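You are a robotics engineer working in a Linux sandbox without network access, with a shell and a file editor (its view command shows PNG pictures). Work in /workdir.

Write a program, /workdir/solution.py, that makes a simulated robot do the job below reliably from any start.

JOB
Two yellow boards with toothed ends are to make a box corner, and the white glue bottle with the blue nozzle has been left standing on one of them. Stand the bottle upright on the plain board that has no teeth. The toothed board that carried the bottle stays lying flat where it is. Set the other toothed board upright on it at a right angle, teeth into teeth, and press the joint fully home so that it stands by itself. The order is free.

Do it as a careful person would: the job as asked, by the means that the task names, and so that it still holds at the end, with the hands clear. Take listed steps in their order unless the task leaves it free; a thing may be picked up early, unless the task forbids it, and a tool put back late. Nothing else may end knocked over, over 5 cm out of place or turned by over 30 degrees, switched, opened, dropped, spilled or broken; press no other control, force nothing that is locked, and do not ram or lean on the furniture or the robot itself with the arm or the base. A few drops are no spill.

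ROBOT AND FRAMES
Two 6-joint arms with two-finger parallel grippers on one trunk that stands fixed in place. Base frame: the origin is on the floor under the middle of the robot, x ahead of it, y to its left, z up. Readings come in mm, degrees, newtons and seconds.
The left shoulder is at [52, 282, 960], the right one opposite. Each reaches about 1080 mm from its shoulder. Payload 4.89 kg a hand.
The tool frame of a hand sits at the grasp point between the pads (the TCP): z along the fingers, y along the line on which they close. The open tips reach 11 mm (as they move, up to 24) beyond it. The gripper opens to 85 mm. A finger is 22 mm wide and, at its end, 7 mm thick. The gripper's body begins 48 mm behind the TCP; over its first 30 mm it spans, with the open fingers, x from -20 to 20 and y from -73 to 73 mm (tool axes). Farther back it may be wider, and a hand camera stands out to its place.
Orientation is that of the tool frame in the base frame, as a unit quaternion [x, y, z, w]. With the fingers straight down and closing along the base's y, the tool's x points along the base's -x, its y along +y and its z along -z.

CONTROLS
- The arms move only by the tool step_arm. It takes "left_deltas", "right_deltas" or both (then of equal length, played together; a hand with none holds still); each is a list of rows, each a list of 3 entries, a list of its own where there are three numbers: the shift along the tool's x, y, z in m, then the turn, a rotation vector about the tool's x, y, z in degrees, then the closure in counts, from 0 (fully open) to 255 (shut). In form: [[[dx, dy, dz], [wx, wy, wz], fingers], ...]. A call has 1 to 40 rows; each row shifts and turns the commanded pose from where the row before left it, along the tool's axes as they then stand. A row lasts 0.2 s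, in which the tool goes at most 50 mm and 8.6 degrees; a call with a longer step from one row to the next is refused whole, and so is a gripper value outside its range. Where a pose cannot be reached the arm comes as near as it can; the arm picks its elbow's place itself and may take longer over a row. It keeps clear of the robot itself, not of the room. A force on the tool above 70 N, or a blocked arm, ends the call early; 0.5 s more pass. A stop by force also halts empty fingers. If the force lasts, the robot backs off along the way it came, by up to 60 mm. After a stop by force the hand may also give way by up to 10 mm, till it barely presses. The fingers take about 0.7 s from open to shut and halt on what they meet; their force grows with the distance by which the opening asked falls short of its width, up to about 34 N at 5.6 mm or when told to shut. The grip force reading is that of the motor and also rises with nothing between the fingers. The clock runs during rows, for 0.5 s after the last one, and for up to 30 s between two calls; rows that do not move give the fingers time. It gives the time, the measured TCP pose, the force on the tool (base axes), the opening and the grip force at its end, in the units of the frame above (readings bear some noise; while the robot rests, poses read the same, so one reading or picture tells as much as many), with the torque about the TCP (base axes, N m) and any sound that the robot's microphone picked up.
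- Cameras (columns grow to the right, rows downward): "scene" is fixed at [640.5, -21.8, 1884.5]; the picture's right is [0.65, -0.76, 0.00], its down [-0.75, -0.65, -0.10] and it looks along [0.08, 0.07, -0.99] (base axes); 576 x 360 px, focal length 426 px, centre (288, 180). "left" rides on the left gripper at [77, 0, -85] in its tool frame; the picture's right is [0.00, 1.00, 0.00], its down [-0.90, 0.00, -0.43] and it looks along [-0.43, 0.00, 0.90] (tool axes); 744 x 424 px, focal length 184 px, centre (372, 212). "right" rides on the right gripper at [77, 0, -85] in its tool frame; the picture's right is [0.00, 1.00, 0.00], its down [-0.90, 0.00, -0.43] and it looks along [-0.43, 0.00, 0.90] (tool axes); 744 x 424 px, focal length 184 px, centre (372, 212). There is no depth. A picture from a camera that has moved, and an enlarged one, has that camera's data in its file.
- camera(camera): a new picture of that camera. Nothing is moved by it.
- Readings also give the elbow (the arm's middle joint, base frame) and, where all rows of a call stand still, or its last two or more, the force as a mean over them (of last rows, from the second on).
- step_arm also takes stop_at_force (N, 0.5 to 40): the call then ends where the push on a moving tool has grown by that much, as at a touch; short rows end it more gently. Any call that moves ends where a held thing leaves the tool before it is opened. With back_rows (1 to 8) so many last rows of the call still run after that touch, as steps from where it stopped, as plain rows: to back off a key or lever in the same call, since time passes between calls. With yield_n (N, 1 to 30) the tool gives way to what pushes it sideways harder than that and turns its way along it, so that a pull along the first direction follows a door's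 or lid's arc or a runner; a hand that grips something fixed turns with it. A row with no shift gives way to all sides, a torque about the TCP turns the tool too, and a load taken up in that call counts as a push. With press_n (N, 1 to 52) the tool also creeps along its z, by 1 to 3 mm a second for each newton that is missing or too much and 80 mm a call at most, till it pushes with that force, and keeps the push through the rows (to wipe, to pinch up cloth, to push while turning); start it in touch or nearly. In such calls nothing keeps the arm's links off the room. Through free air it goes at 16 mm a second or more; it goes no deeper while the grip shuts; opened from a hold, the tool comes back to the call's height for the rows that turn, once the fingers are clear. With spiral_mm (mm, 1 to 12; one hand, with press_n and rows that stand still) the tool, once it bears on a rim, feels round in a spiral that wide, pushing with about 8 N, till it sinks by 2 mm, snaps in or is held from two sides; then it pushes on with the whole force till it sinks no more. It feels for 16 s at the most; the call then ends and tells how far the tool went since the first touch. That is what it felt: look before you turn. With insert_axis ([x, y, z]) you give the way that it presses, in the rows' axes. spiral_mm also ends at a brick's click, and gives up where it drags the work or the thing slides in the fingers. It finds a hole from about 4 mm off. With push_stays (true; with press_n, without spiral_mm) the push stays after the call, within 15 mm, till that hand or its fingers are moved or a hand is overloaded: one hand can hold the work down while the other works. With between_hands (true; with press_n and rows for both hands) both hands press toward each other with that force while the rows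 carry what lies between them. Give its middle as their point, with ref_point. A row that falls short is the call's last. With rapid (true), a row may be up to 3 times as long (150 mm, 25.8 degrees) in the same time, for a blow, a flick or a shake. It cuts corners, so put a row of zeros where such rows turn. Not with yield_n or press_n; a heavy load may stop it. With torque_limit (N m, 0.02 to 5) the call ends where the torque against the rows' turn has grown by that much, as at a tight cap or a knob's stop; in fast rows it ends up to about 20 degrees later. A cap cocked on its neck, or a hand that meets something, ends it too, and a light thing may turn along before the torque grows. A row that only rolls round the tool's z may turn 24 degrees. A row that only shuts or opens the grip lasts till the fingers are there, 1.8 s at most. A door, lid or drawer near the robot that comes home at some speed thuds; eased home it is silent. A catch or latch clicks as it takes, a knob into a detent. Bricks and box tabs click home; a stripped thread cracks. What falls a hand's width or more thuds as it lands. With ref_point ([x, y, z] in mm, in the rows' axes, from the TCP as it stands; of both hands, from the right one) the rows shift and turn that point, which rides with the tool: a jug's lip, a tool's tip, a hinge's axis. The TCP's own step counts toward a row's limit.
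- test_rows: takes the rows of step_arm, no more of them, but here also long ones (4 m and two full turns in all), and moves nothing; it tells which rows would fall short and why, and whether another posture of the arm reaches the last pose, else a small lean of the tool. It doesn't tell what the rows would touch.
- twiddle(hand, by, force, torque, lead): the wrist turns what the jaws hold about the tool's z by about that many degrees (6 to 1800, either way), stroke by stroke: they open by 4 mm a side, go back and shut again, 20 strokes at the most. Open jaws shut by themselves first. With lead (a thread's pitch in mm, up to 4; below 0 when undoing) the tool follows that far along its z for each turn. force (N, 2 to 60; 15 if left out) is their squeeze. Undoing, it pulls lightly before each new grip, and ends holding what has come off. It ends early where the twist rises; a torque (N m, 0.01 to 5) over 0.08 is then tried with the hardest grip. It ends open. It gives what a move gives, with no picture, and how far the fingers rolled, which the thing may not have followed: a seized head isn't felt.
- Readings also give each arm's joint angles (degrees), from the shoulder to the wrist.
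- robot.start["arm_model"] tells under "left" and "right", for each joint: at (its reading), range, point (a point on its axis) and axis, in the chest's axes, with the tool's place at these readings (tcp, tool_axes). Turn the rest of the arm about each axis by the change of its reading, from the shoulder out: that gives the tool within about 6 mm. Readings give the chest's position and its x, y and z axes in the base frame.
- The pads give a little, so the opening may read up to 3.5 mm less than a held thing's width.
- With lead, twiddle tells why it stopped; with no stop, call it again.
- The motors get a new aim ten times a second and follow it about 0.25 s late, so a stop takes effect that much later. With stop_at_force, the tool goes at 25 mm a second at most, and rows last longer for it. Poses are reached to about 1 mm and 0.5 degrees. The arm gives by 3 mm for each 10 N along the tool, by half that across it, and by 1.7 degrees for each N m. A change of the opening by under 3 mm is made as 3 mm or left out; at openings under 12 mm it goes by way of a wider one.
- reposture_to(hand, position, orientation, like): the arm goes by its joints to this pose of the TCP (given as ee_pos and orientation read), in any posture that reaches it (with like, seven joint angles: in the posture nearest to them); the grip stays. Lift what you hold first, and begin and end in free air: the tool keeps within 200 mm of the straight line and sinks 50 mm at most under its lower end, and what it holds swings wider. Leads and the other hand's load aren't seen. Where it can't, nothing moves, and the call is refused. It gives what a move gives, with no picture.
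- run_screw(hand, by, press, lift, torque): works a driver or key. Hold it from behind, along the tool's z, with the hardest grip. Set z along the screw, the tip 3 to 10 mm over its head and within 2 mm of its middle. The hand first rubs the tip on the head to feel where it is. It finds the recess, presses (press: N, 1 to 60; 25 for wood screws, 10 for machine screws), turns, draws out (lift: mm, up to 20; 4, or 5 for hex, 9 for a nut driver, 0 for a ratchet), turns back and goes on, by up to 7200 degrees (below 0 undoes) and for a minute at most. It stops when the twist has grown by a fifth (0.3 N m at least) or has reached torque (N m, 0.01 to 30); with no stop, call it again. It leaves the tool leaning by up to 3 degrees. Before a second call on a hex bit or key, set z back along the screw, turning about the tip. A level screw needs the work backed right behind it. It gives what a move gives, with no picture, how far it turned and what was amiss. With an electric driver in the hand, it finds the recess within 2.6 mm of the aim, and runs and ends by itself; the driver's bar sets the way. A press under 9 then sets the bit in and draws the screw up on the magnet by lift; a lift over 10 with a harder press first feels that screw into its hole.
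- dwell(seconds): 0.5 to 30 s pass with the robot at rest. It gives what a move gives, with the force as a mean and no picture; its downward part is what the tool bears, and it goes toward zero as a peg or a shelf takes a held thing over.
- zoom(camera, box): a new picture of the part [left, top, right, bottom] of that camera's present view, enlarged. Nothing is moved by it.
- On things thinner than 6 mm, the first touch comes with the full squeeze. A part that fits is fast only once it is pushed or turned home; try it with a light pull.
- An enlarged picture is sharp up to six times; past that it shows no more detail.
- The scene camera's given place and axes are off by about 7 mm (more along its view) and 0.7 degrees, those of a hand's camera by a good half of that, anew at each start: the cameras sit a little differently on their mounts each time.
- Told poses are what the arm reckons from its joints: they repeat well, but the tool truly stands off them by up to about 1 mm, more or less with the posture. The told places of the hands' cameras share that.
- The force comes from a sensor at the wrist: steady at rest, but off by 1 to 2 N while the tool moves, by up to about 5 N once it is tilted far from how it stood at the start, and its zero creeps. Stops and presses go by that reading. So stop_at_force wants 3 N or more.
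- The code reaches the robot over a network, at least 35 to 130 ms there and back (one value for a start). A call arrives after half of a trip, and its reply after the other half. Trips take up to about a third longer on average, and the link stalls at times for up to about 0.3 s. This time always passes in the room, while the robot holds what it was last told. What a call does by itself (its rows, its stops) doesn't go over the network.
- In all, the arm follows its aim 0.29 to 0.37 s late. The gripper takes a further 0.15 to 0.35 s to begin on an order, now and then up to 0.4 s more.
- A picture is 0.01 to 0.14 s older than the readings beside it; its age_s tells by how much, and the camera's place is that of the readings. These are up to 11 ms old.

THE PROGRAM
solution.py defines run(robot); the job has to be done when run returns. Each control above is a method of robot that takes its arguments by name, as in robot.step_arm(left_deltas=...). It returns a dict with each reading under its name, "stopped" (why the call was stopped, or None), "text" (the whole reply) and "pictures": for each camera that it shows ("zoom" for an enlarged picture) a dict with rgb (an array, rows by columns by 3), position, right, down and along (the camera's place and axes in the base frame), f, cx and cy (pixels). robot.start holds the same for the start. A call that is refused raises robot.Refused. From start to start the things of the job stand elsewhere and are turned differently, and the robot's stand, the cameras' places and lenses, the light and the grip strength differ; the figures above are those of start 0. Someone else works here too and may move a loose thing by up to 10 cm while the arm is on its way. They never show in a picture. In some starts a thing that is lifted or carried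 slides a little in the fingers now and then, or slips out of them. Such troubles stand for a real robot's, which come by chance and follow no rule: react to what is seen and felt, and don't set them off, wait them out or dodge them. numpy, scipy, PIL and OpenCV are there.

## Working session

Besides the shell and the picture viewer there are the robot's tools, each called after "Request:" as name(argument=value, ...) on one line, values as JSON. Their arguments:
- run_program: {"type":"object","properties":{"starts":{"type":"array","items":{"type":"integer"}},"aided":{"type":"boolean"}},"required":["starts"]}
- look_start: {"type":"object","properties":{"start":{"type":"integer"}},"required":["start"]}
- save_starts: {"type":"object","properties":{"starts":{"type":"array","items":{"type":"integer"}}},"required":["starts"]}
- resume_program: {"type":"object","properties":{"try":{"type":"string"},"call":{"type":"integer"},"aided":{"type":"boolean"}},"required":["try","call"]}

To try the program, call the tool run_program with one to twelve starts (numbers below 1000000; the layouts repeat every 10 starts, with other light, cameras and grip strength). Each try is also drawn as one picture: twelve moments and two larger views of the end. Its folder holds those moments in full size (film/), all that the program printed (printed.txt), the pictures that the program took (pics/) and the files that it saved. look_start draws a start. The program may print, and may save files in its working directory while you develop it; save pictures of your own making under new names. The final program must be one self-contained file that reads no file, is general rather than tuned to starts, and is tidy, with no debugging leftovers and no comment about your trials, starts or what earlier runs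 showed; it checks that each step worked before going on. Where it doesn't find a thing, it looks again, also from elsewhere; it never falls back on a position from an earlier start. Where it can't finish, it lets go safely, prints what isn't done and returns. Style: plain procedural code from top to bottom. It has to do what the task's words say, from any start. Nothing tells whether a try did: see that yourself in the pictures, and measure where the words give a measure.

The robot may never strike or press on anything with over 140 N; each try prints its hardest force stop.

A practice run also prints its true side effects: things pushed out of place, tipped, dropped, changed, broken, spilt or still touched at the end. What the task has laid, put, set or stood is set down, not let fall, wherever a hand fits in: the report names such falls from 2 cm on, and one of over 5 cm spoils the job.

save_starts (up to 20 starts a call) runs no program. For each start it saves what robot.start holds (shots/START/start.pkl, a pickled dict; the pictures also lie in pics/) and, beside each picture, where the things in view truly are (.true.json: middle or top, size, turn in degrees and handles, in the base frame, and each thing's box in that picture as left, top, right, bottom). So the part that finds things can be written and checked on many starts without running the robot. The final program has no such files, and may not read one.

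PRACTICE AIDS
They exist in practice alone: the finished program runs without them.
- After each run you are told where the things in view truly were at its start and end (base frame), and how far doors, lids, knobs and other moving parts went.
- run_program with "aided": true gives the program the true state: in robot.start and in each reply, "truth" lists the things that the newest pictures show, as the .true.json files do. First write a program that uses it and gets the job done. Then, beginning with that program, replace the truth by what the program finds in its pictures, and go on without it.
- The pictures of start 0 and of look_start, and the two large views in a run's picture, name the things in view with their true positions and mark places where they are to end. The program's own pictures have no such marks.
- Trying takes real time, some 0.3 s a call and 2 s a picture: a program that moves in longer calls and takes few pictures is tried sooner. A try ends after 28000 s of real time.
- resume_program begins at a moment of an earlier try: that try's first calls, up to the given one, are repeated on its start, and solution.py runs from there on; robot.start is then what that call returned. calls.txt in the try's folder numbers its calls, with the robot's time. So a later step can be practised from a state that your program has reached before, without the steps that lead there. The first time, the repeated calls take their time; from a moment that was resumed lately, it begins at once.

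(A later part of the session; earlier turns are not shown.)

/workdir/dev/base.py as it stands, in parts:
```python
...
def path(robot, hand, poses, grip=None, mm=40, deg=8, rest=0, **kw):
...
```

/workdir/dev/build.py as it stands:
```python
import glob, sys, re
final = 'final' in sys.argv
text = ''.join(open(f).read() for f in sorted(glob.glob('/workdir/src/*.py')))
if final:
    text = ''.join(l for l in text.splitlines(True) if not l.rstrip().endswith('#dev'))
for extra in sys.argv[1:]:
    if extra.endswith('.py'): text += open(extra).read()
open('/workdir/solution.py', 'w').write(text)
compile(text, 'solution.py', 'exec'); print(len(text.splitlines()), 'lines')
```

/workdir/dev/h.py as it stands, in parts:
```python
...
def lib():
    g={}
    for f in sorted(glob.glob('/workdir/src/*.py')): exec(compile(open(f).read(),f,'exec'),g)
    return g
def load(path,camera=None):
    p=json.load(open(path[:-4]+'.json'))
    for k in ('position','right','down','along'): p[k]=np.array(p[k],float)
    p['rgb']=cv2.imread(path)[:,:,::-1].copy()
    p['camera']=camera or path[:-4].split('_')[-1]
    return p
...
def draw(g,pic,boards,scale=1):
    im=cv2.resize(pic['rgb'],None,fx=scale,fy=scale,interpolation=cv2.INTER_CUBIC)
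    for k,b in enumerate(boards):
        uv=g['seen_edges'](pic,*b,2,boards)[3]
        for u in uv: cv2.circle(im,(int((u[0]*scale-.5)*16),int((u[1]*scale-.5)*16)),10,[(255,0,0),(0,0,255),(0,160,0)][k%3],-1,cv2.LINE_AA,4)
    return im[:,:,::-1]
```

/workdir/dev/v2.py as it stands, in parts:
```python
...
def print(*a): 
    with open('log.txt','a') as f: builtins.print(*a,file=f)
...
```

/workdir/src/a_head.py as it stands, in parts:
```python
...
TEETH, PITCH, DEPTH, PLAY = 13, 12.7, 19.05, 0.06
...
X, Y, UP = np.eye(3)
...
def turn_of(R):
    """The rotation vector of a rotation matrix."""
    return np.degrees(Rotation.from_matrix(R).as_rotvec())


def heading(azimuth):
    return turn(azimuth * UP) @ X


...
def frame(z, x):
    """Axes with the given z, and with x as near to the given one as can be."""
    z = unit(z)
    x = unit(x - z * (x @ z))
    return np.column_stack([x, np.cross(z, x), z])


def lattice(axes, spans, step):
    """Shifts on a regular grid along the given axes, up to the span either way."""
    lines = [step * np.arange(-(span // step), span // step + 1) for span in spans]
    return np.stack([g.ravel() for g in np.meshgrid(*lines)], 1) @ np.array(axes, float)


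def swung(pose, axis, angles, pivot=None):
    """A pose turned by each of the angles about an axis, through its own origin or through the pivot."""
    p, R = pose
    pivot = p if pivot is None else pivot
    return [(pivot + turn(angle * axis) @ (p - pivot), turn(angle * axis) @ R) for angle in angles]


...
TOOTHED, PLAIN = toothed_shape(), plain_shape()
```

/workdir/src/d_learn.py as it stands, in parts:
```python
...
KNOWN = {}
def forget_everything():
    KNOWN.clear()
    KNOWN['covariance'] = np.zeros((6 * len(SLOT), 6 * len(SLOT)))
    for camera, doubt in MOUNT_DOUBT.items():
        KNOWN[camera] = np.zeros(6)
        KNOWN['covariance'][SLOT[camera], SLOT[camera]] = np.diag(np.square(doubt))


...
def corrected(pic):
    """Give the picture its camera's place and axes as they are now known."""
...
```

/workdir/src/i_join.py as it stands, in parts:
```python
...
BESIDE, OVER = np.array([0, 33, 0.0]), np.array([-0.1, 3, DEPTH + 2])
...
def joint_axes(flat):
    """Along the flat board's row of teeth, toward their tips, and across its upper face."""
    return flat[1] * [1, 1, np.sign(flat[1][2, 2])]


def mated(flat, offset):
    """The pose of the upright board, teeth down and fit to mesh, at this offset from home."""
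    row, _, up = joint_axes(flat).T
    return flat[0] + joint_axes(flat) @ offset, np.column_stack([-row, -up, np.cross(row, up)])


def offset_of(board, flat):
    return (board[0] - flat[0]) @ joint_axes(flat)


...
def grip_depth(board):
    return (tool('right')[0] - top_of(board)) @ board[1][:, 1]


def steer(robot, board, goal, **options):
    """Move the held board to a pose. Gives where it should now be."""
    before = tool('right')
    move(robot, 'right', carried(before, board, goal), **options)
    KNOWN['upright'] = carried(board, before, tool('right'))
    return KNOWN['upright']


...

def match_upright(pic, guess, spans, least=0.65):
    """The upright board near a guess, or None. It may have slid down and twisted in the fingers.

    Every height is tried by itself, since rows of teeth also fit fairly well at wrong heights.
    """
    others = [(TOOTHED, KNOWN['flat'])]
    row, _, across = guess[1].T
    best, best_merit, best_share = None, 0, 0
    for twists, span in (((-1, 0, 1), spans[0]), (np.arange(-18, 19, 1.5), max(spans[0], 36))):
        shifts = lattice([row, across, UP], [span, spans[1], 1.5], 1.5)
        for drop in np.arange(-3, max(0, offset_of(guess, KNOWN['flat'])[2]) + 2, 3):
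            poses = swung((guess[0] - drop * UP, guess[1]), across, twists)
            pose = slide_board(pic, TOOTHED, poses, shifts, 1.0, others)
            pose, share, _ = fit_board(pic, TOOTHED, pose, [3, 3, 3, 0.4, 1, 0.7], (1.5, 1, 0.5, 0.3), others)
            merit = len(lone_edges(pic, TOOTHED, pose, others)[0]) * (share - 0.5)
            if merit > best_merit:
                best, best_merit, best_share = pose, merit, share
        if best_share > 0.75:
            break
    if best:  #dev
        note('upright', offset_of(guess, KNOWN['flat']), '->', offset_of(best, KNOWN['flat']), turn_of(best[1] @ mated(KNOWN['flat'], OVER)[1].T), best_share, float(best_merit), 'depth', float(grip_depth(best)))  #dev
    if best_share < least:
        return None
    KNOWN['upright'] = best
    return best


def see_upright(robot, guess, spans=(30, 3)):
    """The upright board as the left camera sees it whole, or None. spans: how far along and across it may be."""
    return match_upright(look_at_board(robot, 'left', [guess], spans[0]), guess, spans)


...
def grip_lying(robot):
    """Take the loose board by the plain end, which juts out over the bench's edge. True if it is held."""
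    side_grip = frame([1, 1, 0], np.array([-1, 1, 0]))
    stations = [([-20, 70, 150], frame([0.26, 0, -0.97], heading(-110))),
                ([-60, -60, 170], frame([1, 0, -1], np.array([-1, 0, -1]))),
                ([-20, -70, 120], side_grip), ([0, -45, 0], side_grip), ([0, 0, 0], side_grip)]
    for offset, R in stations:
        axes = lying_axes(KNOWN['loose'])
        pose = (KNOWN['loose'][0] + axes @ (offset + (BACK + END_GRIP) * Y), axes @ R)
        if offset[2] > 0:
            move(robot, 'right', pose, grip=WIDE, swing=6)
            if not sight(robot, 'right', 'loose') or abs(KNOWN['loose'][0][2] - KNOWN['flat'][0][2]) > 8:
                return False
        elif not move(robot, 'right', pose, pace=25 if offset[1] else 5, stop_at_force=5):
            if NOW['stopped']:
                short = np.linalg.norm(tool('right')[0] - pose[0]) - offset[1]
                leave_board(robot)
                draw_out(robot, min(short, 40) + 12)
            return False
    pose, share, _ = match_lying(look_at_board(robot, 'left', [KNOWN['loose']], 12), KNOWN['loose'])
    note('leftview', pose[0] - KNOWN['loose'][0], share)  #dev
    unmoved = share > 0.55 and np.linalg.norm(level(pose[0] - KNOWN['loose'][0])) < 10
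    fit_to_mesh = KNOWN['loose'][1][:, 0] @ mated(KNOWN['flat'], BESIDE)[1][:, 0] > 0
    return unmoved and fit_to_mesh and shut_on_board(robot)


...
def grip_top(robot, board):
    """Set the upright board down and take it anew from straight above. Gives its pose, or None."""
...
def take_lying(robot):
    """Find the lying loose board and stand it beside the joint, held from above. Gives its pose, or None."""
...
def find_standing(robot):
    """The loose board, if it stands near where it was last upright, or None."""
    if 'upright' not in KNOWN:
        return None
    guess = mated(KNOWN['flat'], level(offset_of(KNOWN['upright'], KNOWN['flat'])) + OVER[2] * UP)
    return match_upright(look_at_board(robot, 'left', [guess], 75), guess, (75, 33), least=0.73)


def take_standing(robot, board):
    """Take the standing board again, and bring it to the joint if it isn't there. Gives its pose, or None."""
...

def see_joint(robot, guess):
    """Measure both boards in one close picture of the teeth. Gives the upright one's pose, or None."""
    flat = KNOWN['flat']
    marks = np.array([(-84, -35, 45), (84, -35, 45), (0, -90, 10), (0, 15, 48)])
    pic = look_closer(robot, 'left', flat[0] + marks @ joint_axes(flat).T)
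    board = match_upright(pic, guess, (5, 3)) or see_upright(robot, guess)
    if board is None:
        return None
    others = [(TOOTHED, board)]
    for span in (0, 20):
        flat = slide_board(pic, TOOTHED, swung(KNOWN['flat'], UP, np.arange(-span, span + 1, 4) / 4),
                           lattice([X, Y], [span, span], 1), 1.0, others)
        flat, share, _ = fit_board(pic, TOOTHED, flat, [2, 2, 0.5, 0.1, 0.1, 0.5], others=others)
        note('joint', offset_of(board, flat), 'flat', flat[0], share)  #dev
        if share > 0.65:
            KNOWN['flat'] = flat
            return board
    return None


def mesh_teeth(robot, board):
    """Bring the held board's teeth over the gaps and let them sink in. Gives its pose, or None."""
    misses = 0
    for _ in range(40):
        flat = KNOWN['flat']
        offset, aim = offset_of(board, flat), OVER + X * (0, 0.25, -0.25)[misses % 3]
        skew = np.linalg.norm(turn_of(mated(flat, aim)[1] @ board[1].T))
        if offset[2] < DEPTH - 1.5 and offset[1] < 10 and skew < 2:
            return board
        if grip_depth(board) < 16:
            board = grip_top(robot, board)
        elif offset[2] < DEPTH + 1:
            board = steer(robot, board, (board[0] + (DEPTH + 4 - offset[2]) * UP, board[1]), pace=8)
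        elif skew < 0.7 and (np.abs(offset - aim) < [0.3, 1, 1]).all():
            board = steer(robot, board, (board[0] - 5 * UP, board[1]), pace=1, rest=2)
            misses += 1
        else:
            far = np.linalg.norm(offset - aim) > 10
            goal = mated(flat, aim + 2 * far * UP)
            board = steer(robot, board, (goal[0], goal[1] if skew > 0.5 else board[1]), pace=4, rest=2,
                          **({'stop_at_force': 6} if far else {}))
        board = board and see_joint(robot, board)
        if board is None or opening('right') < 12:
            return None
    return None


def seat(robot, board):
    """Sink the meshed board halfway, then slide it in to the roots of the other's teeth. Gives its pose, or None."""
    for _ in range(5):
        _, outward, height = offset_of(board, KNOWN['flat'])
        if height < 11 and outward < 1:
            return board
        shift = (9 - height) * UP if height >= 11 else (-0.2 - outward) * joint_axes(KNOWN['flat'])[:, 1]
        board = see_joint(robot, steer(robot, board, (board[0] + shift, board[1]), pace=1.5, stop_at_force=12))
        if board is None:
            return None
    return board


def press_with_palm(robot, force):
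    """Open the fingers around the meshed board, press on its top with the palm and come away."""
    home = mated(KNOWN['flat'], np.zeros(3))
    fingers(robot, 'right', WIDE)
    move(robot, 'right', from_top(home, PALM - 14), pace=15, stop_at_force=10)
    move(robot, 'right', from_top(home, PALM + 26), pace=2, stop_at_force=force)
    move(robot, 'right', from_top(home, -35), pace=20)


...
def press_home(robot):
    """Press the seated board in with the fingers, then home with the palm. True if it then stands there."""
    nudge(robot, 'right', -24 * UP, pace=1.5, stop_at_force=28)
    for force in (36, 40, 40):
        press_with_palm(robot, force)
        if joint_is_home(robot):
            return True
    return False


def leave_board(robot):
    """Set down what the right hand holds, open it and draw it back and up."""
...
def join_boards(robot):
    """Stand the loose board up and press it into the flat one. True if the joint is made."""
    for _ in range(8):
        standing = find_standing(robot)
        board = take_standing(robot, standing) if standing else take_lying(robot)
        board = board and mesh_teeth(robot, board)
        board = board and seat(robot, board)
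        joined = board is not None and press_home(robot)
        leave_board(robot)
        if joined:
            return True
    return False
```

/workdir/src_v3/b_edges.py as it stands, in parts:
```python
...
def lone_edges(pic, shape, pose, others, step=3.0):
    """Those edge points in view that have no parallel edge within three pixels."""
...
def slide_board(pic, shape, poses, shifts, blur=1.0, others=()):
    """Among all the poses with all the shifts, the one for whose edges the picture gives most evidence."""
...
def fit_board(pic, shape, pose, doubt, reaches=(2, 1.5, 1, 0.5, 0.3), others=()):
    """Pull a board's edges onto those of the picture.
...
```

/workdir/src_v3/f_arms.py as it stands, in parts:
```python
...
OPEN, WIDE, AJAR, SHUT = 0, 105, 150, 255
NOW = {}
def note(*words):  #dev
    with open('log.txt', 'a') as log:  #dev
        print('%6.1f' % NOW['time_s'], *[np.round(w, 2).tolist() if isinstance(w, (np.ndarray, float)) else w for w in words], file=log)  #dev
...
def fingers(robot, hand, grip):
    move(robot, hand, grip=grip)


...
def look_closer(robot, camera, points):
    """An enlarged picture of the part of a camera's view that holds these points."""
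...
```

View /workdir/m.png

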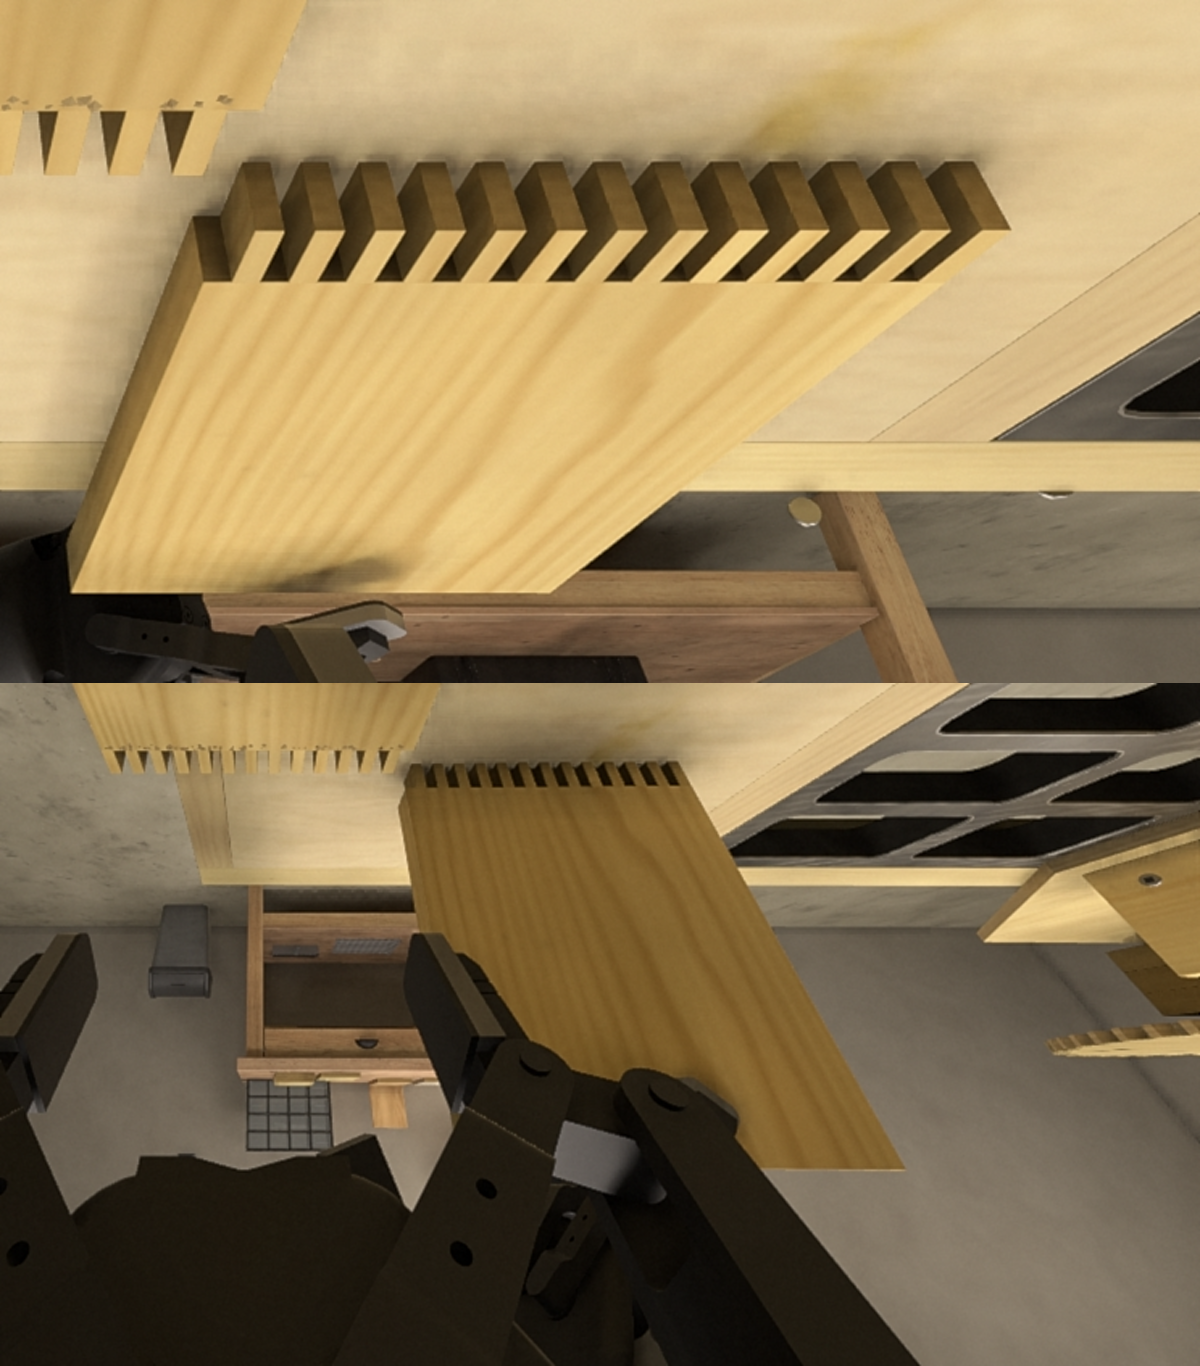

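```bash
cd /workdir && python3 - <<'E'
import cv2,numpy as np,glob,json
fs=sorted(glob.glob('runs/031_start60/pics/*_zoom.png'))
calls=[l.split() for l in open('runs/031_start60/calls.txt')]
z=[c for c in calls if c[-1]=='zoom']
print(len(fs),len(z))
for f,c in zip(fs,z):
    if 125<float(c[1])<160: print(f,c)
sel=[f for f,c in zip(fs,z) if c[0] in('110','112')]+[sorted(glob.glob('runs/031_start67/pics/*_zoom.png'))[-3]]
print(sel)
cv2.imwrite('m.png',np.vstack([cv2.resize(x,(1100,int(1100*x.shape[0]/x.shape[1])),interpolation=cv2.INTER_CUBIC) for x in map(cv2.imread,sel[1:])]))
E
```

```text
73 73
runs/031_start60/pics/127_zoom.png ['108', '127.7', 's', 'zoom']
runs/031_start60/pics/129_zoom.png ['110', '129.4', 's', 'zoom']
runs/031_start60/pics/131_zoom.png ['112', '132.9', 's', 'zoom']
runs/031_start60/pics/139_zoom.png ['118', '146.3', 's', 'zoom']
runs/031_start60/pics/145_zoom.png ['123', '157.7', 's', 'zoom']
['runs/031_start60/pics/129_zoom.png', 'runs/031_start60/pics/131_zoom.png', 'runs/031_start67/pics/131_zoom.png']
```

View /workdir/m.png

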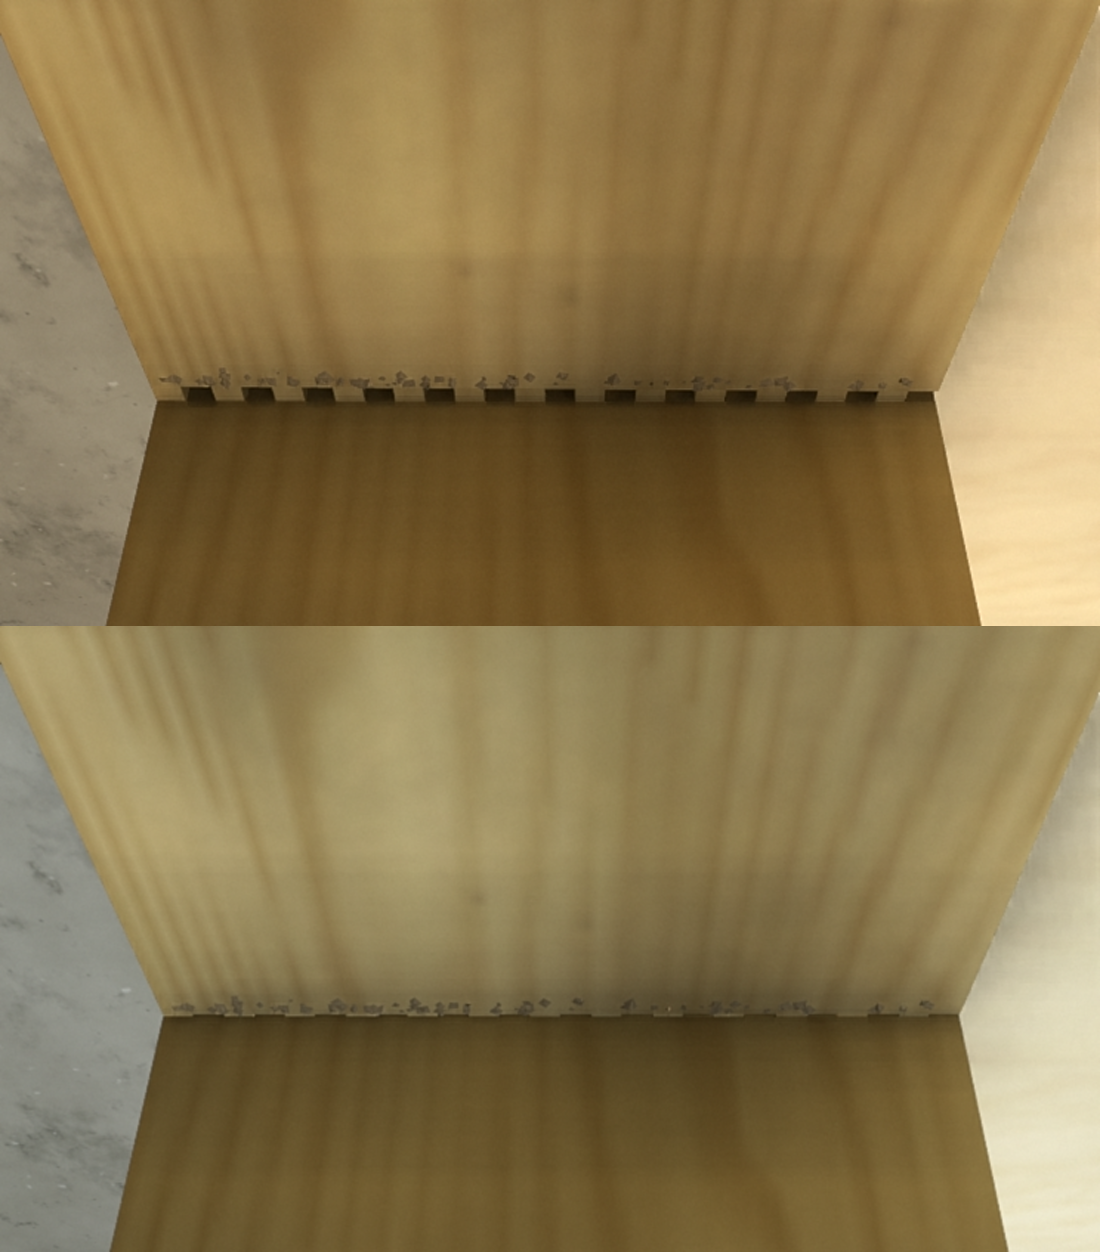

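```bash
cd /workdir && grep "sight left" runs/031_start60/log.txt | head -8 | cut -c1-200; cat > dev/t60.py <<'E'
import sys; sys.path.insert(0,'dev')
from h import *
g=lib(); globals().update(g)
g['note']=lambda *w: print(*[np.round(x,2) if isinstance(x,(np.ndarray,float)) else x for x in w])
g['grip_depth']=lambda b:0
L=[l for l in open('runs/031_start60/log.txt') if 'sight left' in l and float(l.split()[0])<130]
num=lambda l:[float(x) for x in re.findall(r'-?\d+\.?\d*',l)]
v=num(L[-1]); print(v)
forget_everything(); KNOWN['left']=np.array(v[-6:])
flat=(np.array([697.03,-103.26,879.36]),frame(UP*v[-7],heading(v[-8]-90*v[-7])))
KNOWN['flat']=flat
ims=[]
for n,off in ((129,[-0.2,33.3,23]),(131,[-0.72,3.54,23.54]),(139,[0,0,9])):
    pic=corrected(load('runs/031_start60/pics/%d_zoom.png'%n,'left')); print(pic['told'][0],pic['f'],pic['age_s'])
    b=match_upright(pic,mated(flat,np.array(off)),(5,3))
    f,share,_=fit_board(pic,TOOTHED,flat,[2,2,.5,.1,.1,.5],others=[(TOOTHED,b)]); print(f[0],share)
    ims.append(draw(g,pic,[(TOOTHED,flat),(TOOTHED,b)],1.6)[330:640])
cv2.imwrite('m.png',np.vstack(ims))
E
python3 dev/t60.py
```

```text
  15.9 sight left flat 0.98 0.74 [697.14, -105.2, 873.49] est [699.18, -104.9, 875.16] -90.03 1.0 mount [0.61, 0.34, -3.22, 0.1, -0.14, 0.12]
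  19.3 sight left flat 0.82 0.65 [699.41, -107.41, 877.37] est [697.77, -103.44, 878.87] -89.97 1.0 mount [1.82, 1.26, -7.24, 0.03, -0.09, 0.07]
  42.9 sight left flat 0.99 0.76 [697.53, -103.29, 878.97] est [697.69, -103.42, 878.95] -89.96 1.0 mount [1.82, 1.1, -7.39, 0.02, -0.09, 0.06]
  46.3 sight left flat 0.83 0.65 [697.71, -103.34, 879.45] est [697.59, -103.28, 879.15] -89.97 1.0 mount [1.95, 1.07, -7.59, -0.0, -0.09, 0.07]
  83.9 sight left flat 0.99 0.87 [696.91, -103.18, 879.32] est [697.3, -103.08, 879.35] -89.98 1.0 mount [2.24, 1.01, -7.86, -0.02, -0.09, 0.08]
  86.4 sight left flat 0.96 0.73 [697.29, -103.24, 879.95] est [697.29, -103.08, 879.47] -89.97 1.0 mount [2.26, 0.68, -7.97, -0.05, -0.09, 0.07]
[86.4, 0.96, 0.73, 697.29, -103.24, 879.95, 697.29, -103.08, 879.47, -89.97, 1.0, 2.26, 0.68, -7.97, -0.05, -0.09, 0.07]
[ 697.    86.5 1055.1] 797.3 0.034
upright [-0.2 33.3 23. ] -> [-0.58 32.95 23.19] [-0.02 -0.01  0.17] 0.87 92.5 depth 0.0
[ 697.1  -102.91  879.71] 0.9154411764705882
[ 696.9   86.5 1055.2] 797.3 0.036
upright [-0.72  3.54 23.54] -> [1.98 3.87 0.8 ] [-0.01 -0.15 -0.16] 0.89 28.5 depth 0.0
[ 694.91 -103.93  879.67] 1.0
[ 696.9   86.5 1055.2] 831.2 0.023
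upright [0. 0. 9.] -> [1.98 4.   0.68] [ 0.03 -0.08 -0.1 ] 0.88 29.0 depth 0.0
[ 694.93 -103.97  879.67] 0.9761904761904762
```

View /workdir/m.png

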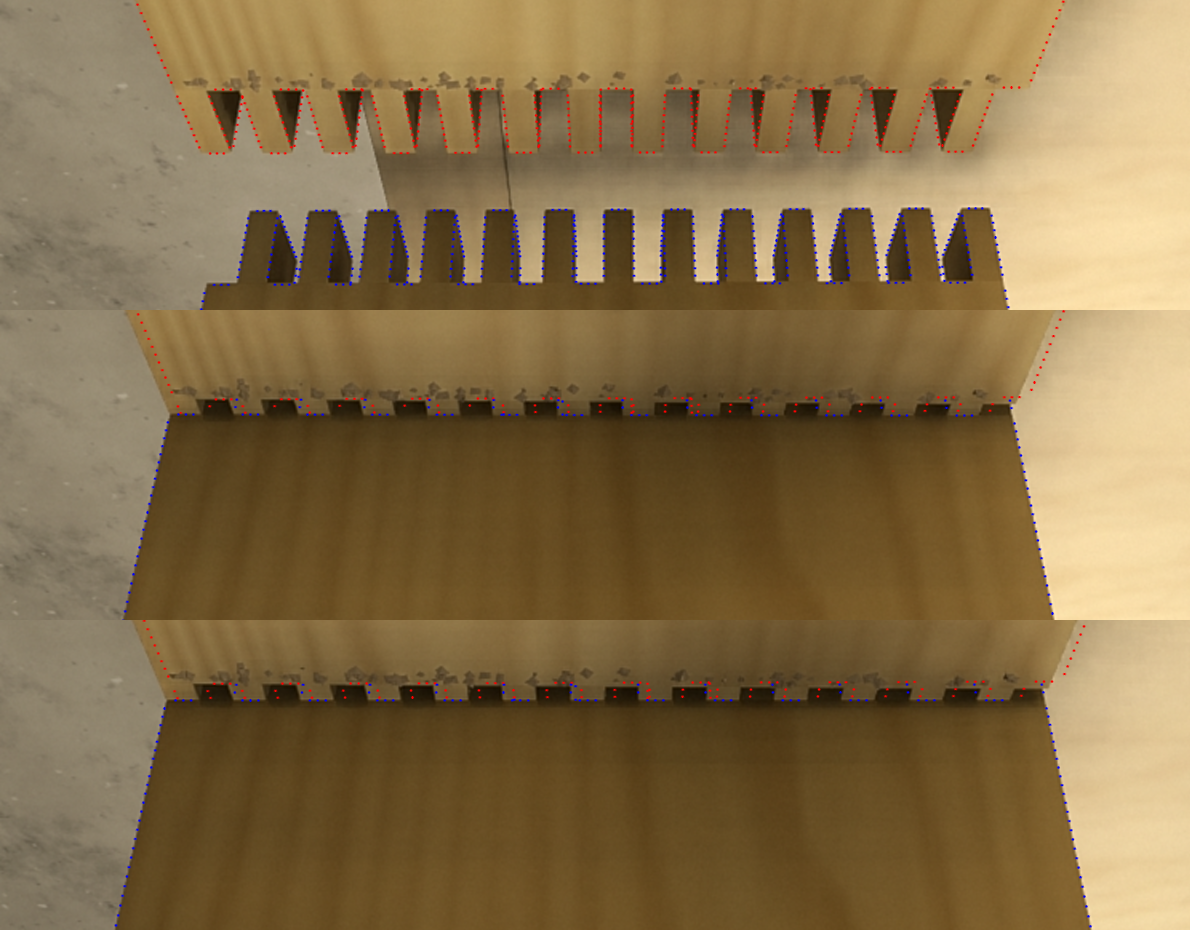

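```bash
cd /workdir && cp -r src src_v4 && python3 - <<'E'
def sub(p,a,b):
    s=open('/workdir/src/'+p).read(); assert s.count(a)==1,(p,a); open('/workdir/src/'+p,'w').write(s.replace(a,b))
def between(p,a,b,new):
    s=open('/workdir/src/'+p).read(); i=s.index(a); j=s.index(b,i); open('/workdir/src/'+p,'w').write(s[:i]+new+s[j:])
between('i_join.py','def match_upright(','def see_upright(','''def best_fit(pic, starts, doubt, reaches, others):
    """Of a toothed board's fits from several starts, the one that most edge points speak for: merit, pose, share."""
    fits = [fit_board(pic, TOOTHED, start, doubt, reaches, others) for start in starts]
    return max(((len(lone_edges(pic, TOOTHED, pose, others)[0]) * (share - 0.5), pose, share)
                for pose, share, _ in fits), key=lambda fit: fit[0])


def match_upright(pic, guess, spans, least=0.65):
    """The upright board near a guess, or None. It may have slid down and twisted in the fingers.

    Every height is tried by itself, since rows of teeth also fit fairly well at wrong heights.
    """
    others = [(TOOTHED, KNOWN['flat'])]
    row, _, across = guess[1].T
    drops, fits = np.arange(-3, max(0, offset_of(guess, KNOWN['flat'])[2]) + 2, 3), []
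    for twists, span in (((-1, 0, 1), spans[0]), (np.arange(-18, 19, 1.5), max(spans[0], 36))):
        shifts = lattice([row, across, UP], [span, spans[1], 1.5], 1.5)
        starts = [slide_board(pic, TOOTHED, swung((guess[0] - drop * UP, guess[1]), across, twists), shifts, 1, others)
                  for drop in drops]
        fits.append(best_fit(pic, starts, [3, 3, 3, 0.4, 1, 0.7], (1.5, 1, 0.5, 0.3), others))
        merit, board, share = max(fits, key=lambda fit: fit[0])
        if share > 0.75:
            break
    note('upright', offset_of(guess, KNOWN['flat']), '->', offset_of(board, KNOWN['flat']), turn_of(board[1] @ mated(KNOWN['flat'], OVER)[1].T), share, float(merit), 'depth', float(grip_depth(board)))  #dev
    if share < least:
        return None
    KNOWN['upright'] = board
    return board


''')
between('i_join.py','def see_joint(','def mesh_teeth(','''def match_flat(pic, board):
    """Follow the flat board, which the upright one may have pushed, in a picture of both. True if it is seen.

    Every width of the gap between them is tried by itself, since meshed teeth hide one another.
    """
    (p, R), others = KNOWN['flat'], [(TOOTHED, board)]
    row, out, _ = joint_axes((p, R)).T
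    _, gap, height = offset_of(board, (p, R))
    for span in (0 if height > 11 else 5, 20):
        ways = np.unique(np.minimum(np.arange(-span, span + 1, 2.5), gap if height < DEPTH - 1.5 else np.inf))
        twists, shifts = np.arange(-span, span + 1, 5) / 4, lattice([row], [span], 1)
        starts = [slide_board(pic, TOOTHED, swung((p + way * out, R), UP, twists), shifts, 1, others) for way in ways]
        _, flat, share = best_fit(pic, starts, [2, 2, 0.5, 0.1, 0.1, 0.5], (2, 1.5, 1, 0.5, 0.3), others)
        note('joint', offset_of(board, flat), 'flat', flat[0], share)  #dev
        if share > 0.65:
            KNOWN['flat'] = flat
            return True
    return False


def see_joint(robot, guess):
    """Measure both boards in one close picture of the teeth. Gives the upright one's pose, or None."""
    marks = np.array([(-84, -35, 45), (84, -35, 45), (0, -90, 10), (0, 15, 48)])
    pic = look_closer(robot, 'left', KNOWN['flat'][0] + marks @ joint_axes(KNOWN['flat']).T)
    board = match_upright(pic, guess, (5, 3)) or see_upright(robot, guess)
    return board if board and match_flat(pic, board) else None


''')
sub('i_join.py','''        if offset[2] < DEPTH - 1.5 and offset[1] < 10 and skew < 2:
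            return board
        if grip_depth(board) < 16:
            board = grip_top(robot, board)
''','''        if grip_depth(board) < 16:
            board = grip_top(robot, board)
        elif offset[2] < DEPTH - 1.5 and offset[1] < 10 and skew < 2:
            return board
''')
between('i_join.py','def seat(','def press_with_palm(','''def seat(robot, board, shove):
    """Hold the meshed board halfway down and slide it in to the roots of the other's teeth. Gives its pose, or None.

    shove: how much farther in to go than the pictures ask for.
    """
    for _ in range(7):
        _, outward, height = offset_of(board, KNOWN['flat'])
        if height < 11 and outward + shove < 1:
            return board
        if not 5 < height < 11:
            shift = (9 - height) * UP
        else:
            shift, shove = -(outward + shove + 0.2) * joint_axes(KNOWN['flat'])[:, 1], 0
        board = see_joint(robot, steer(robot, board, (board[0] + shift, board[1]), pace=1.5, stop_at_force=12))
        if board is None:
            return None
    return board


''')
sub('i_join.py','for force in (36, 40, 40):','for force in (36, 40):')
between('i_join.py','''    for _ in range(8):
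        standing''','''        leave_board(robot)
        if joined''','''    pressed = False
    for _ in range(8):
        standing = find_standing(robot)
        board = take_standing(robot, standing) if standing else take_lying(robot)
        board = board and mesh_teeth(robot, board)
        board = board and seat(robot, board, shove=4 if pressed and not NOW['snapped'] else 0)
        pressed = board is not None
        joined = pressed and press_home(robot)
''')
E
cat > dev/replay.py <<'E'
import sys; sys.path.insert(0,'dev')
from h import *
from multiprocessing import Pool
num=lambda l:[float(x) for x in re.findall(r'-?\d+\.?\d*',l)]
def one(d):
    g=lib(); out=[]; notes=[]
    g['note']=lambda *w: notes.append(w); g['grip_depth']=lambda b:0
    K=g['KNOWN']; L=open(d+'/log.txt').read().splitlines()
    fs=sorted(glob.glob(d+'/pics/*_zoom.png')); z=[l.split() for l in open(d+'/calls.txt') if l.split()[-1]=='zoom']
    J=[i for i,l in enumerate(L) if l.split()[1]=='joint' and L[i-1].split()[1]=='upright'][:14]
    v=num([l for l in L[:J[0]] if 'sight left flat' in l][-1])
    g['forget_everything'](); K['left']=np.array(v[-6:])
    K['flat']=(np.array(v[6:9]),g['frame'](g['UP']*v[-7],g['heading'](v[-8]-90*v[-7])))
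    for i in J:
        t=float(L[i].split()[0]); u=num(L[i-1]); j=num(L[i])
        c=[f for f,c in zip(fs,z) if abs(float(c[1])-t)<0.16]
        pics=[p for p in (g['corrected'](load(f,'left')) for f in c) if p['f']>700 and p['along'][1]<-.7]
        if not pics: continue
        pic=pics[-1]; t0=time.process_time()
        guess=g['mated'](K['flat'],np.array(u[1:4]))
        b=g['match_upright'](pic,guess,(5,3)); t1=time.process_time()
        ok=b and g['match_flat'](pic,b)
        o=g['offset_of'](b,K['flat']) if b else None
        if not ok or np.abs(o-j[1:4]).max()>.45 or i==J[-1]: out.append('%s t%.0f old %s %.2f new %s %.2f  %.1f+%.1fs'%(d[5:],t,j[1:4],j[-1],o,notes[-1][-1],t1-t0,time.process_time()-t1))
    return out
if __name__=='__main__':
    cv2.setNumThreads(1)
    ds=sorted(sum([glob.glob('runs/'+a+'_*') for a in sys.argv[1:]],[]))
    with Pool(4) as P:
        for o in P.map(one,[d for d in ds if ' joint ' in open(d+'/log.txt').read()]): print('\n'.join(o))
E
nproc; OMP_NUM_THREADS=1 OPENBLAS_NUM_THREADS=1 timeout 570 python3 dev/replay.py 031 024
```

```text
2
024_start157 t138 old [-0.28, 2.99, 8.83] 0.98 new [-0.29  3.14  8.73] 0.99  0.2+0.2s
024_start175 t132 old [-0.19, 0.46, 0.3] 0.97 new [-0.18  0.49  0.23] 0.97  0.2+0.2s

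024_start43 t208 old [-0.12, 0.44, -0.03] 1.00 new [-0.15  0.5   1.55] 0.96  0.2+0.1s
031_start57 t143 old [0.0, 0.36, 0.16] 0.99 new [0.   0.36 0.15] 1.00  0.2+0.2s
031_start58 t129 old [-0.32, 3.71, 15.12] 0.83 new [-0.34  3.71 15.22] 0.83  0.4+0.1s
031_start59 t141 old [-0.17, 0.35, 0.07] 0.95 new [-0.15  0.43  0.03] 0.99  0.2+0.2s
031_start60 t133 old [2.24, 3.62, 0.26] 0.31 new [-0.32  3.45  0.28] 1.00  0.5+0.2s
031_start60 t146 old [-0.29, -1.59, 0.21] 1.00 new [-0.27  3.49  0.19] 1.00  0.2+0.3s
031_start60 t158 old [-0.28, -1.61, 0.18] 1.00 new [-0.27  3.49  0.17] 1.00  0.2+0.3s
031_start60 t169 old [-0.29, -1.61, 0.19] 1.00 new [-0.27  3.45  0.18] 1.00  0.3+0.3s
031_start60 t185 old [-0.23, -1.39, 0.11] 1.00 new [-0.22  3.62  0.13] 1.00  0.1+0.2s
031_start60 t197 old [-0.27, -1.39, 0.1] 1.00 new [-0.26  3.64  0.1 ] 1.00  0.2+0.2s
031_start60 t209 old [-0.29, -1.57, 0.07] 1.00 new [-0.26  3.48  0.05] 1.00  0.2+0.2s
031_start60 t220 old [-0.28, -1.55, 0.2] 0.98 new [-0.22  3.44  0.18] 1.00  0.2+0.3s
031_start60 t236 old [-0.31, -1.74, 0.13] 0.98 new [-0.29  3.6   0.08] 1.00  0.1+0.3s
031_start60 t248 old [-0.35, -1.93, 0.14] 0.98 new [-0.31  3.42  0.11] 1.00  0.3+0.3s
031_start60 t260 old [-0.3, -1.93, 0.14] 1.00 new [-0.32  3.41  0.09] 1.00  0.3+0.3s
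031_start60 t271 old [-0.33, -1.97, 0.15] 1.00 new [-0.31  3.39  0.08] 1.00  0.3+0.3s
031_start60 t287 old [-0.29, -2.07, 0.12] 1.00 new [-0.3   3.37  0.06] 0.99  0.2+0.3s

031_start62 t148 old [-0.28, 2.81, 16.14] 0.84 new [-0.26  3.46 16.14] 0.94  0.4+0.1s
031_start63 t130 old [-0.06, 0.28, 0.21] 1.00 new [-0.06  0.31  0.19] 1.00  0.2+0.2s
031_start64 t140 old [-0.06, 0.36, 0.23] 1.00 new [-0.06  0.37  0.22] 1.00  0.2+0.2s
031_start65 t134 old [-0.05, 0.51, -0.02] 0.99 new [-0.04  0.51 -0.03] 0.99  0.3+0.2s
031_start66 t136 old [-0.19, 2.79, 15.41] 0.79 new [-0.16  2.76 15.4 ] 0.80  0.4+0.1s
031_start67 t143 old [0.05, 0.77, 0.04] 1.00 new [0.03 0.74 0.03] 1.00  0.3+0.2s
031_start68 t135 old [-0.09, 0.24, 0.25] 1.00 new [0.11 0.23 0.26] 1.00  0.2+0.2s
```

```bash
cd /workdir && for s in 58 62 66; do echo == $s; awk '/ joint /{f=1} f{print}' runs/031_start$s/log.txt | grep -E " joint |move right|upright" | sed 's/stopped in row/STOP/; s/(right hand): the force.*//' | awk '/upright/{r=$9" "$10" "$11; next} /move right/{m=$0; sub(/.*move right/,"",m); sub(/\] \[[^F]*F/,"] F",m); next} {print $1,$3,$4,$5,"|",$7,$8,"|",r,"|",m}' | head -16; done
```

```text
== 58
102.4 [0.65, 33.23, 22.73] | [746.45, -53.24, |  | 
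105.8 [0.05, 2.19, 22.81] | [746.32, -53.59, | 22.78] [0.15, -0.12, |  [746.2, -55.4, 1067.8] off [-0.18, 0.47, -0.21] F [0.1, -0.5, -2.7] w 18.9 
107.7 [-0.48, 3.19, 21.45] | [746.4, -53.66, | 21.45] [0.15, -0.15, |  [746.8, -56.4, 1066.3] off [0.45, -0.19, 0.26] F [-0.2, -0.2, -2.3] w 18.9 
109.6 [0.24, 2.74, 20.7] | [746.43, -53.64, | 20.73] [0.15, -0.12, |  [746.0, -55.8, 1065.8] off [-0.42, 0.41, -0.1] F [-0.1, 0.1, -3.3] w 18.9 
111.5 [0.27, 2.74, 20.69] | [746.43, -53.66, | 20.7] [0.15, -0.15, |  [746.0, -55.8, 1065.8] off [-0.34, 0.26, -0.35] F [-0.4, 0.4, -3.3] w 18.9 
113.3 [-0.18, 3.6, 21.52] | [746.41, -53.68, | 21.51] [0.15, -0.21, |  [746.2, -56.6, 1066.4] off [-0.17, -0.54, 0.24] F [0.2, 0.2, -3.3] w 18.9 
116.0 [-0.5, 3.5, 19.28] | [746.38, -53.58, | 19.37] [0.15, 0.09, |  [746.7, -56.8, 1064.0] off [0.5, -0.2, 2.6] F [0.3, 0.2, 3.5] w 18.9 
117.6 [-0.32, 3.61, 19.5] | [746.45, -53.63, | 19.42] [0.16, -0.06, |  [746.7, -56.8, 1064.4] off [0.0, 0.0, -3.37] F [-0.2, 0.2, -3.1] w 18.9 
119.2 [-0.5, 3.57, 24.09] | [746.41, -53.63, | 24.06] [0.2, -0.07, |  [746.9, -56.9, 1069.0] off [0.2, -0.1, 1.05] F [0.6, 0.4, -3.7] w 18.9 
121.1 [0.6, 2.92, 20.83] | [746.45, -53.61, | 20.84] [0.21, 0.02, |  [745.7, -55.8, 1065.7] off [-0.55, 0.53, -0.26] F [-0.1, 0.3, -2.7] w 18.9 
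123.0 [0.63, 2.87, 20.72] | [746.46, -53.65, | 20.72] [0.19, 0.09, |  [745.7, -55.8, 1065.6] off [-0.45, 0.08, -0.32] F [-0.1, 0.6, -2.7] w 18.9 
124.7 [-0.51, 2.54, 21.53] | [746.4, -53.65, | 21.54] [0.2, -0.16, |  [746.6, -56.0, 1066.4] off [0.42, -0.07, 0.47] F [-0.1, 0.2, -2.8] w 18.9 
126.6 [-0.01, 3.8, 21.2] | [746.41, -53.58, | 21.2] [0.2, -0.21, |  [746.2, -57.1, 1066.2] off [0.26, -0.64, 0.28] F [-0.6, 0.8, -3.3] w 18.9 
129.2 [-0.32, 3.71, 15.12] | [746.46, -53.74, | 15.11] [0.24, 0.06, |  [746.6, -56.9, 1060.3] off [0.4, 0.2, -0.9] F [-0.4, 0.3, -3.0] w 18.9 
131.6 [-0.25, 3.75, 9.26] | [746.47, -53.68, | 9.26] [0.3, 0.02, |  [746.6, -56.7, 1054.6] off [0.0, 0.2, 0.42] F [-0.6, 0.2, -2.4] w 18.9 
133.4 [0.25, 0.2, 9.65] | [746.41, -53.61, | 9.64] [0.12, -0.01, |  [746.1, -52.8, 1054.9] off [-0.5, -0.05, 0.3] F [-0.2, -0.5, -3.3] w 18.9 
== 62
118.8 [-1.41, 31.93, 22.44] | [747.99, -103.63, |  | 
122.2 [0.16, 2.48, 23.76] | [747.85, -103.95, | 23.75] [-0.12, -0.23, |  [746.7, -105.1, 1069.5] off [-0.42, 0.57, 0.6] F [-0.6, 0.2, -3.3] w 18.9 
124.2 [0.44, 3.33, 20.71] | [747.92, -103.93, | 20.75] [-0.14, -0.19, |  [746.5, -106.0, 1066.6] off [-0.46, -0.38, -0.19] F [0.3, 0.3, -3.4] w 18.9 
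126.1 [-0.22, 2.34, 20.48] | [747.89, -103.94, | 20.48] [-0.12, -0.23, |  [747.0, -105.2, 1066.3] off [-0.04, 0.47, -0.64] F [0.1, -0.2, -3.6] w 18.9 
129.0 [-0.39, 2.48, 19.11] | [747.97, -103.93, | 19.09] [-0.14, 0.15, |  [747.4, -105.7, 1065.3] off [0.4, -0.5, 4.0] F [-0.3, -0.2, 4.1] w 18.9 
130.8 [-0.39, 2.63, 19.79] | [747.99, -103.95, | 19.82] [-0.12, -0.05, |  [747.5, -105.6, 1065.8] off [0.1, 0.1, -3.44] F [-0.5, -0.2, -3.3] w 18.9 
132.5 [-0.6, 2.58, 23.26] | [747.84, -103.94, | 23.15] [-0.09, -0.13, |  [747.5, -105.5, 1069.2] off [-0.0, 0.1, 0.14] F [-0.6, 0.2, -3.8] w 18.9 
134.5 [-0.23, 3.39, 20.94] | [747.93, -103.95, | 21.01] [-0.08, -0.23, |  [747.0, -106.5, 1066.7] off [0.25, -0.58, -0.29] F [0.2, 0.0, -3.4] w 18.9 
136.4 [0.23, 3.08, 21.13] | [747.89, -103.95, | 21.15] [-0.07, -0.12, |  [746.6, -106.1, 1067.0] off [-0.02, 0.01, 0.19] F [0.2, 0.5, -3.5] w 18.9 
139.3 [0.27, 3.11, 18.95] | [747.97, -103.94, | 18.94] [-0.06, -0.15, |  [746.7, -106.0, 1065.2] off [0.1, 0.1, 3.2] F [0.2, -0.2, 3.6] w 18.9 
141.0 [0.25, 3.01, 20.04] | [747.99, -103.92, | 20.07] [-0.05, 0.08, |  [746.7, -105.8, 1066.0] off [-0.0, 0.2, -3.3] F [-0.2, 0.2, -3.8] w 18.9 
142.7 [0.09, 2.9, 23.12] | [747.86, -103.96, | 23.08] [-0.02, -0.06, |  [747.0, -105.7, 1068.9] off [0.3, 0.1, -0.11] F [0.2, -0.5, -3.9] w 18.9 
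144.7 [-0.18, 2.92, 21.33] | [747.96, -103.95, | 21.34] [-0.01, -0.19, |  [747.1, -105.9, 1067.2] off [-0.34, -0.1, 0.37] F [-0.3, -0.3, -4.1] w 18.9 
147.6 [-0.28, 2.81, 16.14] | [747.9, -104.06, | 16.16] [0.03, -0.02, |  [747.5, -105.8, 1062.3] off [0.4, 0.1, 0.1] F [-0.7, -0.5, -2.9] w 18.9 
150.0 [0.21, 3.2, 8.54] | [748.21, -104.01, | 8.54] [0.05, -0.05, |  [747.1, -105.4, 1055.9] off [-0.4, 0.4, 0.74] F [0.1, 0.4, -3.7] w 18.9 
151.9 [0.29, 0.49, 9.12] | [747.88, -103.84, | 9.13] [-0.07, -0.05, |  [746.5, -102.8, 1055.5] off [-0.6, -0.8, -0.4] F [0.6, -0.4, -3.2] w 18.9 
== 66
109.2 [-1.65, 32.35, 23.61] | [747.05, -52.94, |  | 
112.7 [-0.18, 2.06, 22.32] | [747.03, -53.18, | 22.28] [-0.01, -0.24, |  [747.0, -54.9, 1066.6] off [0.05, 0.25, -0.75] F [0.2, -0.3, -3.9] w 18.9 
114.6 [0.35, 3.5, 21.08] | [747.03, -53.19, | 21.12] [0.0, -0.23, |  [746.4, -56.2, 1065.4] off [-0.52, -0.36, 0.07] F [-0.3, 0.6, -3.7] w 18.9 
116.5 [-0.64, 2.55, 21.48] | [746.97, -53.08, | 21.45] [0.02, -0.27, |  [747.2, -55.1, 1065.9] off [0.35, 0.6, 0.53] F [0.4, 0.6, -4.0] w 18.9 
118.4 [0.22, 2.93, 21.13] | [747.01, -53.23, | 21.17] [0.04, -0.33, |  [746.7, -55.8, 1065.7] off [0.04, -0.25, 0.23] F [0.0, 0.4, -3.6] w 18.9 
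120.2 [0.22, 3.04, 21.04] | [747.0, -53.19, | 21.04] [0.03, -0.43, |  [746.7, -55.8, 1065.7] off [-0.32, 0.07, 0.08] F [0.0, 0.3, -3.8] w 18.9 
122.1 [-0.22, 3.42, 20.76] | [747.05, -53.16, | 20.76] [-0.17, 0.43, |  [748.3, -55.6, 1065.5] off [0.02, 0.08, -0.2] F [-0.7, -0.2, -3.5] w 18.9 
124.7 [-0.42, 3.33, 19.45] | [747.07, -53.25, | 19.46] [-0.14, 0.11, |  [747.9, -55.5, 1063.9] off [-0.4, 0.1, 3.4] F [-1.8, -0.3, 2.9] w 18.9 
126.4 [-0.46, 3.44, 19.42] | [747.11, -53.17, | 19.4] [-0.15, -0.0, |  [748.2, -55.5, 1064.0] off [0.3, -0.0, -3.5] F [0.2, 0.0, -2.6] w 18.9 
128.1 [-0.42, 3.82, 23.17] | [746.98, -53.15, | 23.11] [-0.14, 0.15, |  [748.7, -55.9, 1067.3] off [0.5, -0.4, -0.33] F [0.0, -0.1, -4.1] w 18.9 
130.0 [-0.23, 2.66, 20.81] | [747.03, -53.23, | 20.85] [-0.12, 0.2, |  [748.3, -54.7, 1065.2] off [0.17, 0.37, 0.02] F [0.0, -0.2, -3.7] w 18.9 
131.9 [0.67, 3.02, 21.59] | [747.07, -53.24, | 21.57] [-0.11, 0.24, |  [747.6, -55.3, 1065.8] off [-0.32, -0.26, 0.36] F [0.0, 0.5, -3.2] w 18.9 
133.8 [0.2, 2.81, 20.81] | [747.06, -53.24, | 20.83] [-0.09, 0.29, |  [748.1, -55.2, 1065.3] off [-0.02, 0.08, 0.04] F [0.1, 0.4, -3.0] w 18.9 
136.4 [-0.19, 2.79, 15.41] | [747.04, -53.39, | 15.42] [-0.02, 0.41, |  [748.2, -55.0, 1060.0] off [0.1, 0.2, -0.3] F [-0.3, 0.4, -3.9] w 18.9 
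138.7 [-0.17, 2.85, 8.87] | [747.07, -53.4, | 8.85] [0.0, 0.43, |  [748.4, -55.0, 1054.0] off [0.2, -0.0, 0.41] F [-0.5, 0.0, -3.9] w 18.9 
140.6 [0.19, 0.71, 8.37] | [746.93, -53.27, | 8.4] [-0.07, 0.4, |  [747.7, -52.7, 1053.3] off [-0.7, -0.75, -0.7] F [0.2, -0.4, -3.7] w 18.9 
```

```bash
cd /workdir && cat > dev/f5.py <<'E'

_count = {}
def _first(name):
    _count[name] = _count.get(name, 0) + 1
    return _count[name]
_mesh, _seat, _run = mesh_teeth, seat, run
def mesh_teeth(robot, board):
    board = _mesh(robot, board)
    if board and _first('mesh') == 1:
        note('FAULT falls to the bottom')
        fingers(robot, 'right', AJAR)
        fingers(robot, 'right', SHUT)
        board = see_joint(robot, board)
        return board and _mesh(robot, board)
    return board
def seat(robot, board, shove):
    if KNOWN['flat'][0][0] < 720:
        return _seat(robot, board, shove)
    if not shove:
        note('FAULT gap overlooked')
        return board
    global match_flat
    keep = match_flat
    def blind(pic, board):
        p, R = KNOWN['flat']
        KNOWN['flat'] = (p + offset_of(board, (p, R))[1] * R[:, 1], R)
        return True
    match_flat = blind
    blind(None, board)
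    board = _seat(robot, board, shove)
    match_flat = keep
    return board
def run(robot):
    _count.clear()
    _run(robot)
E
python3 dev/build.py dev/f5.py
```

```text
1304 lines
```

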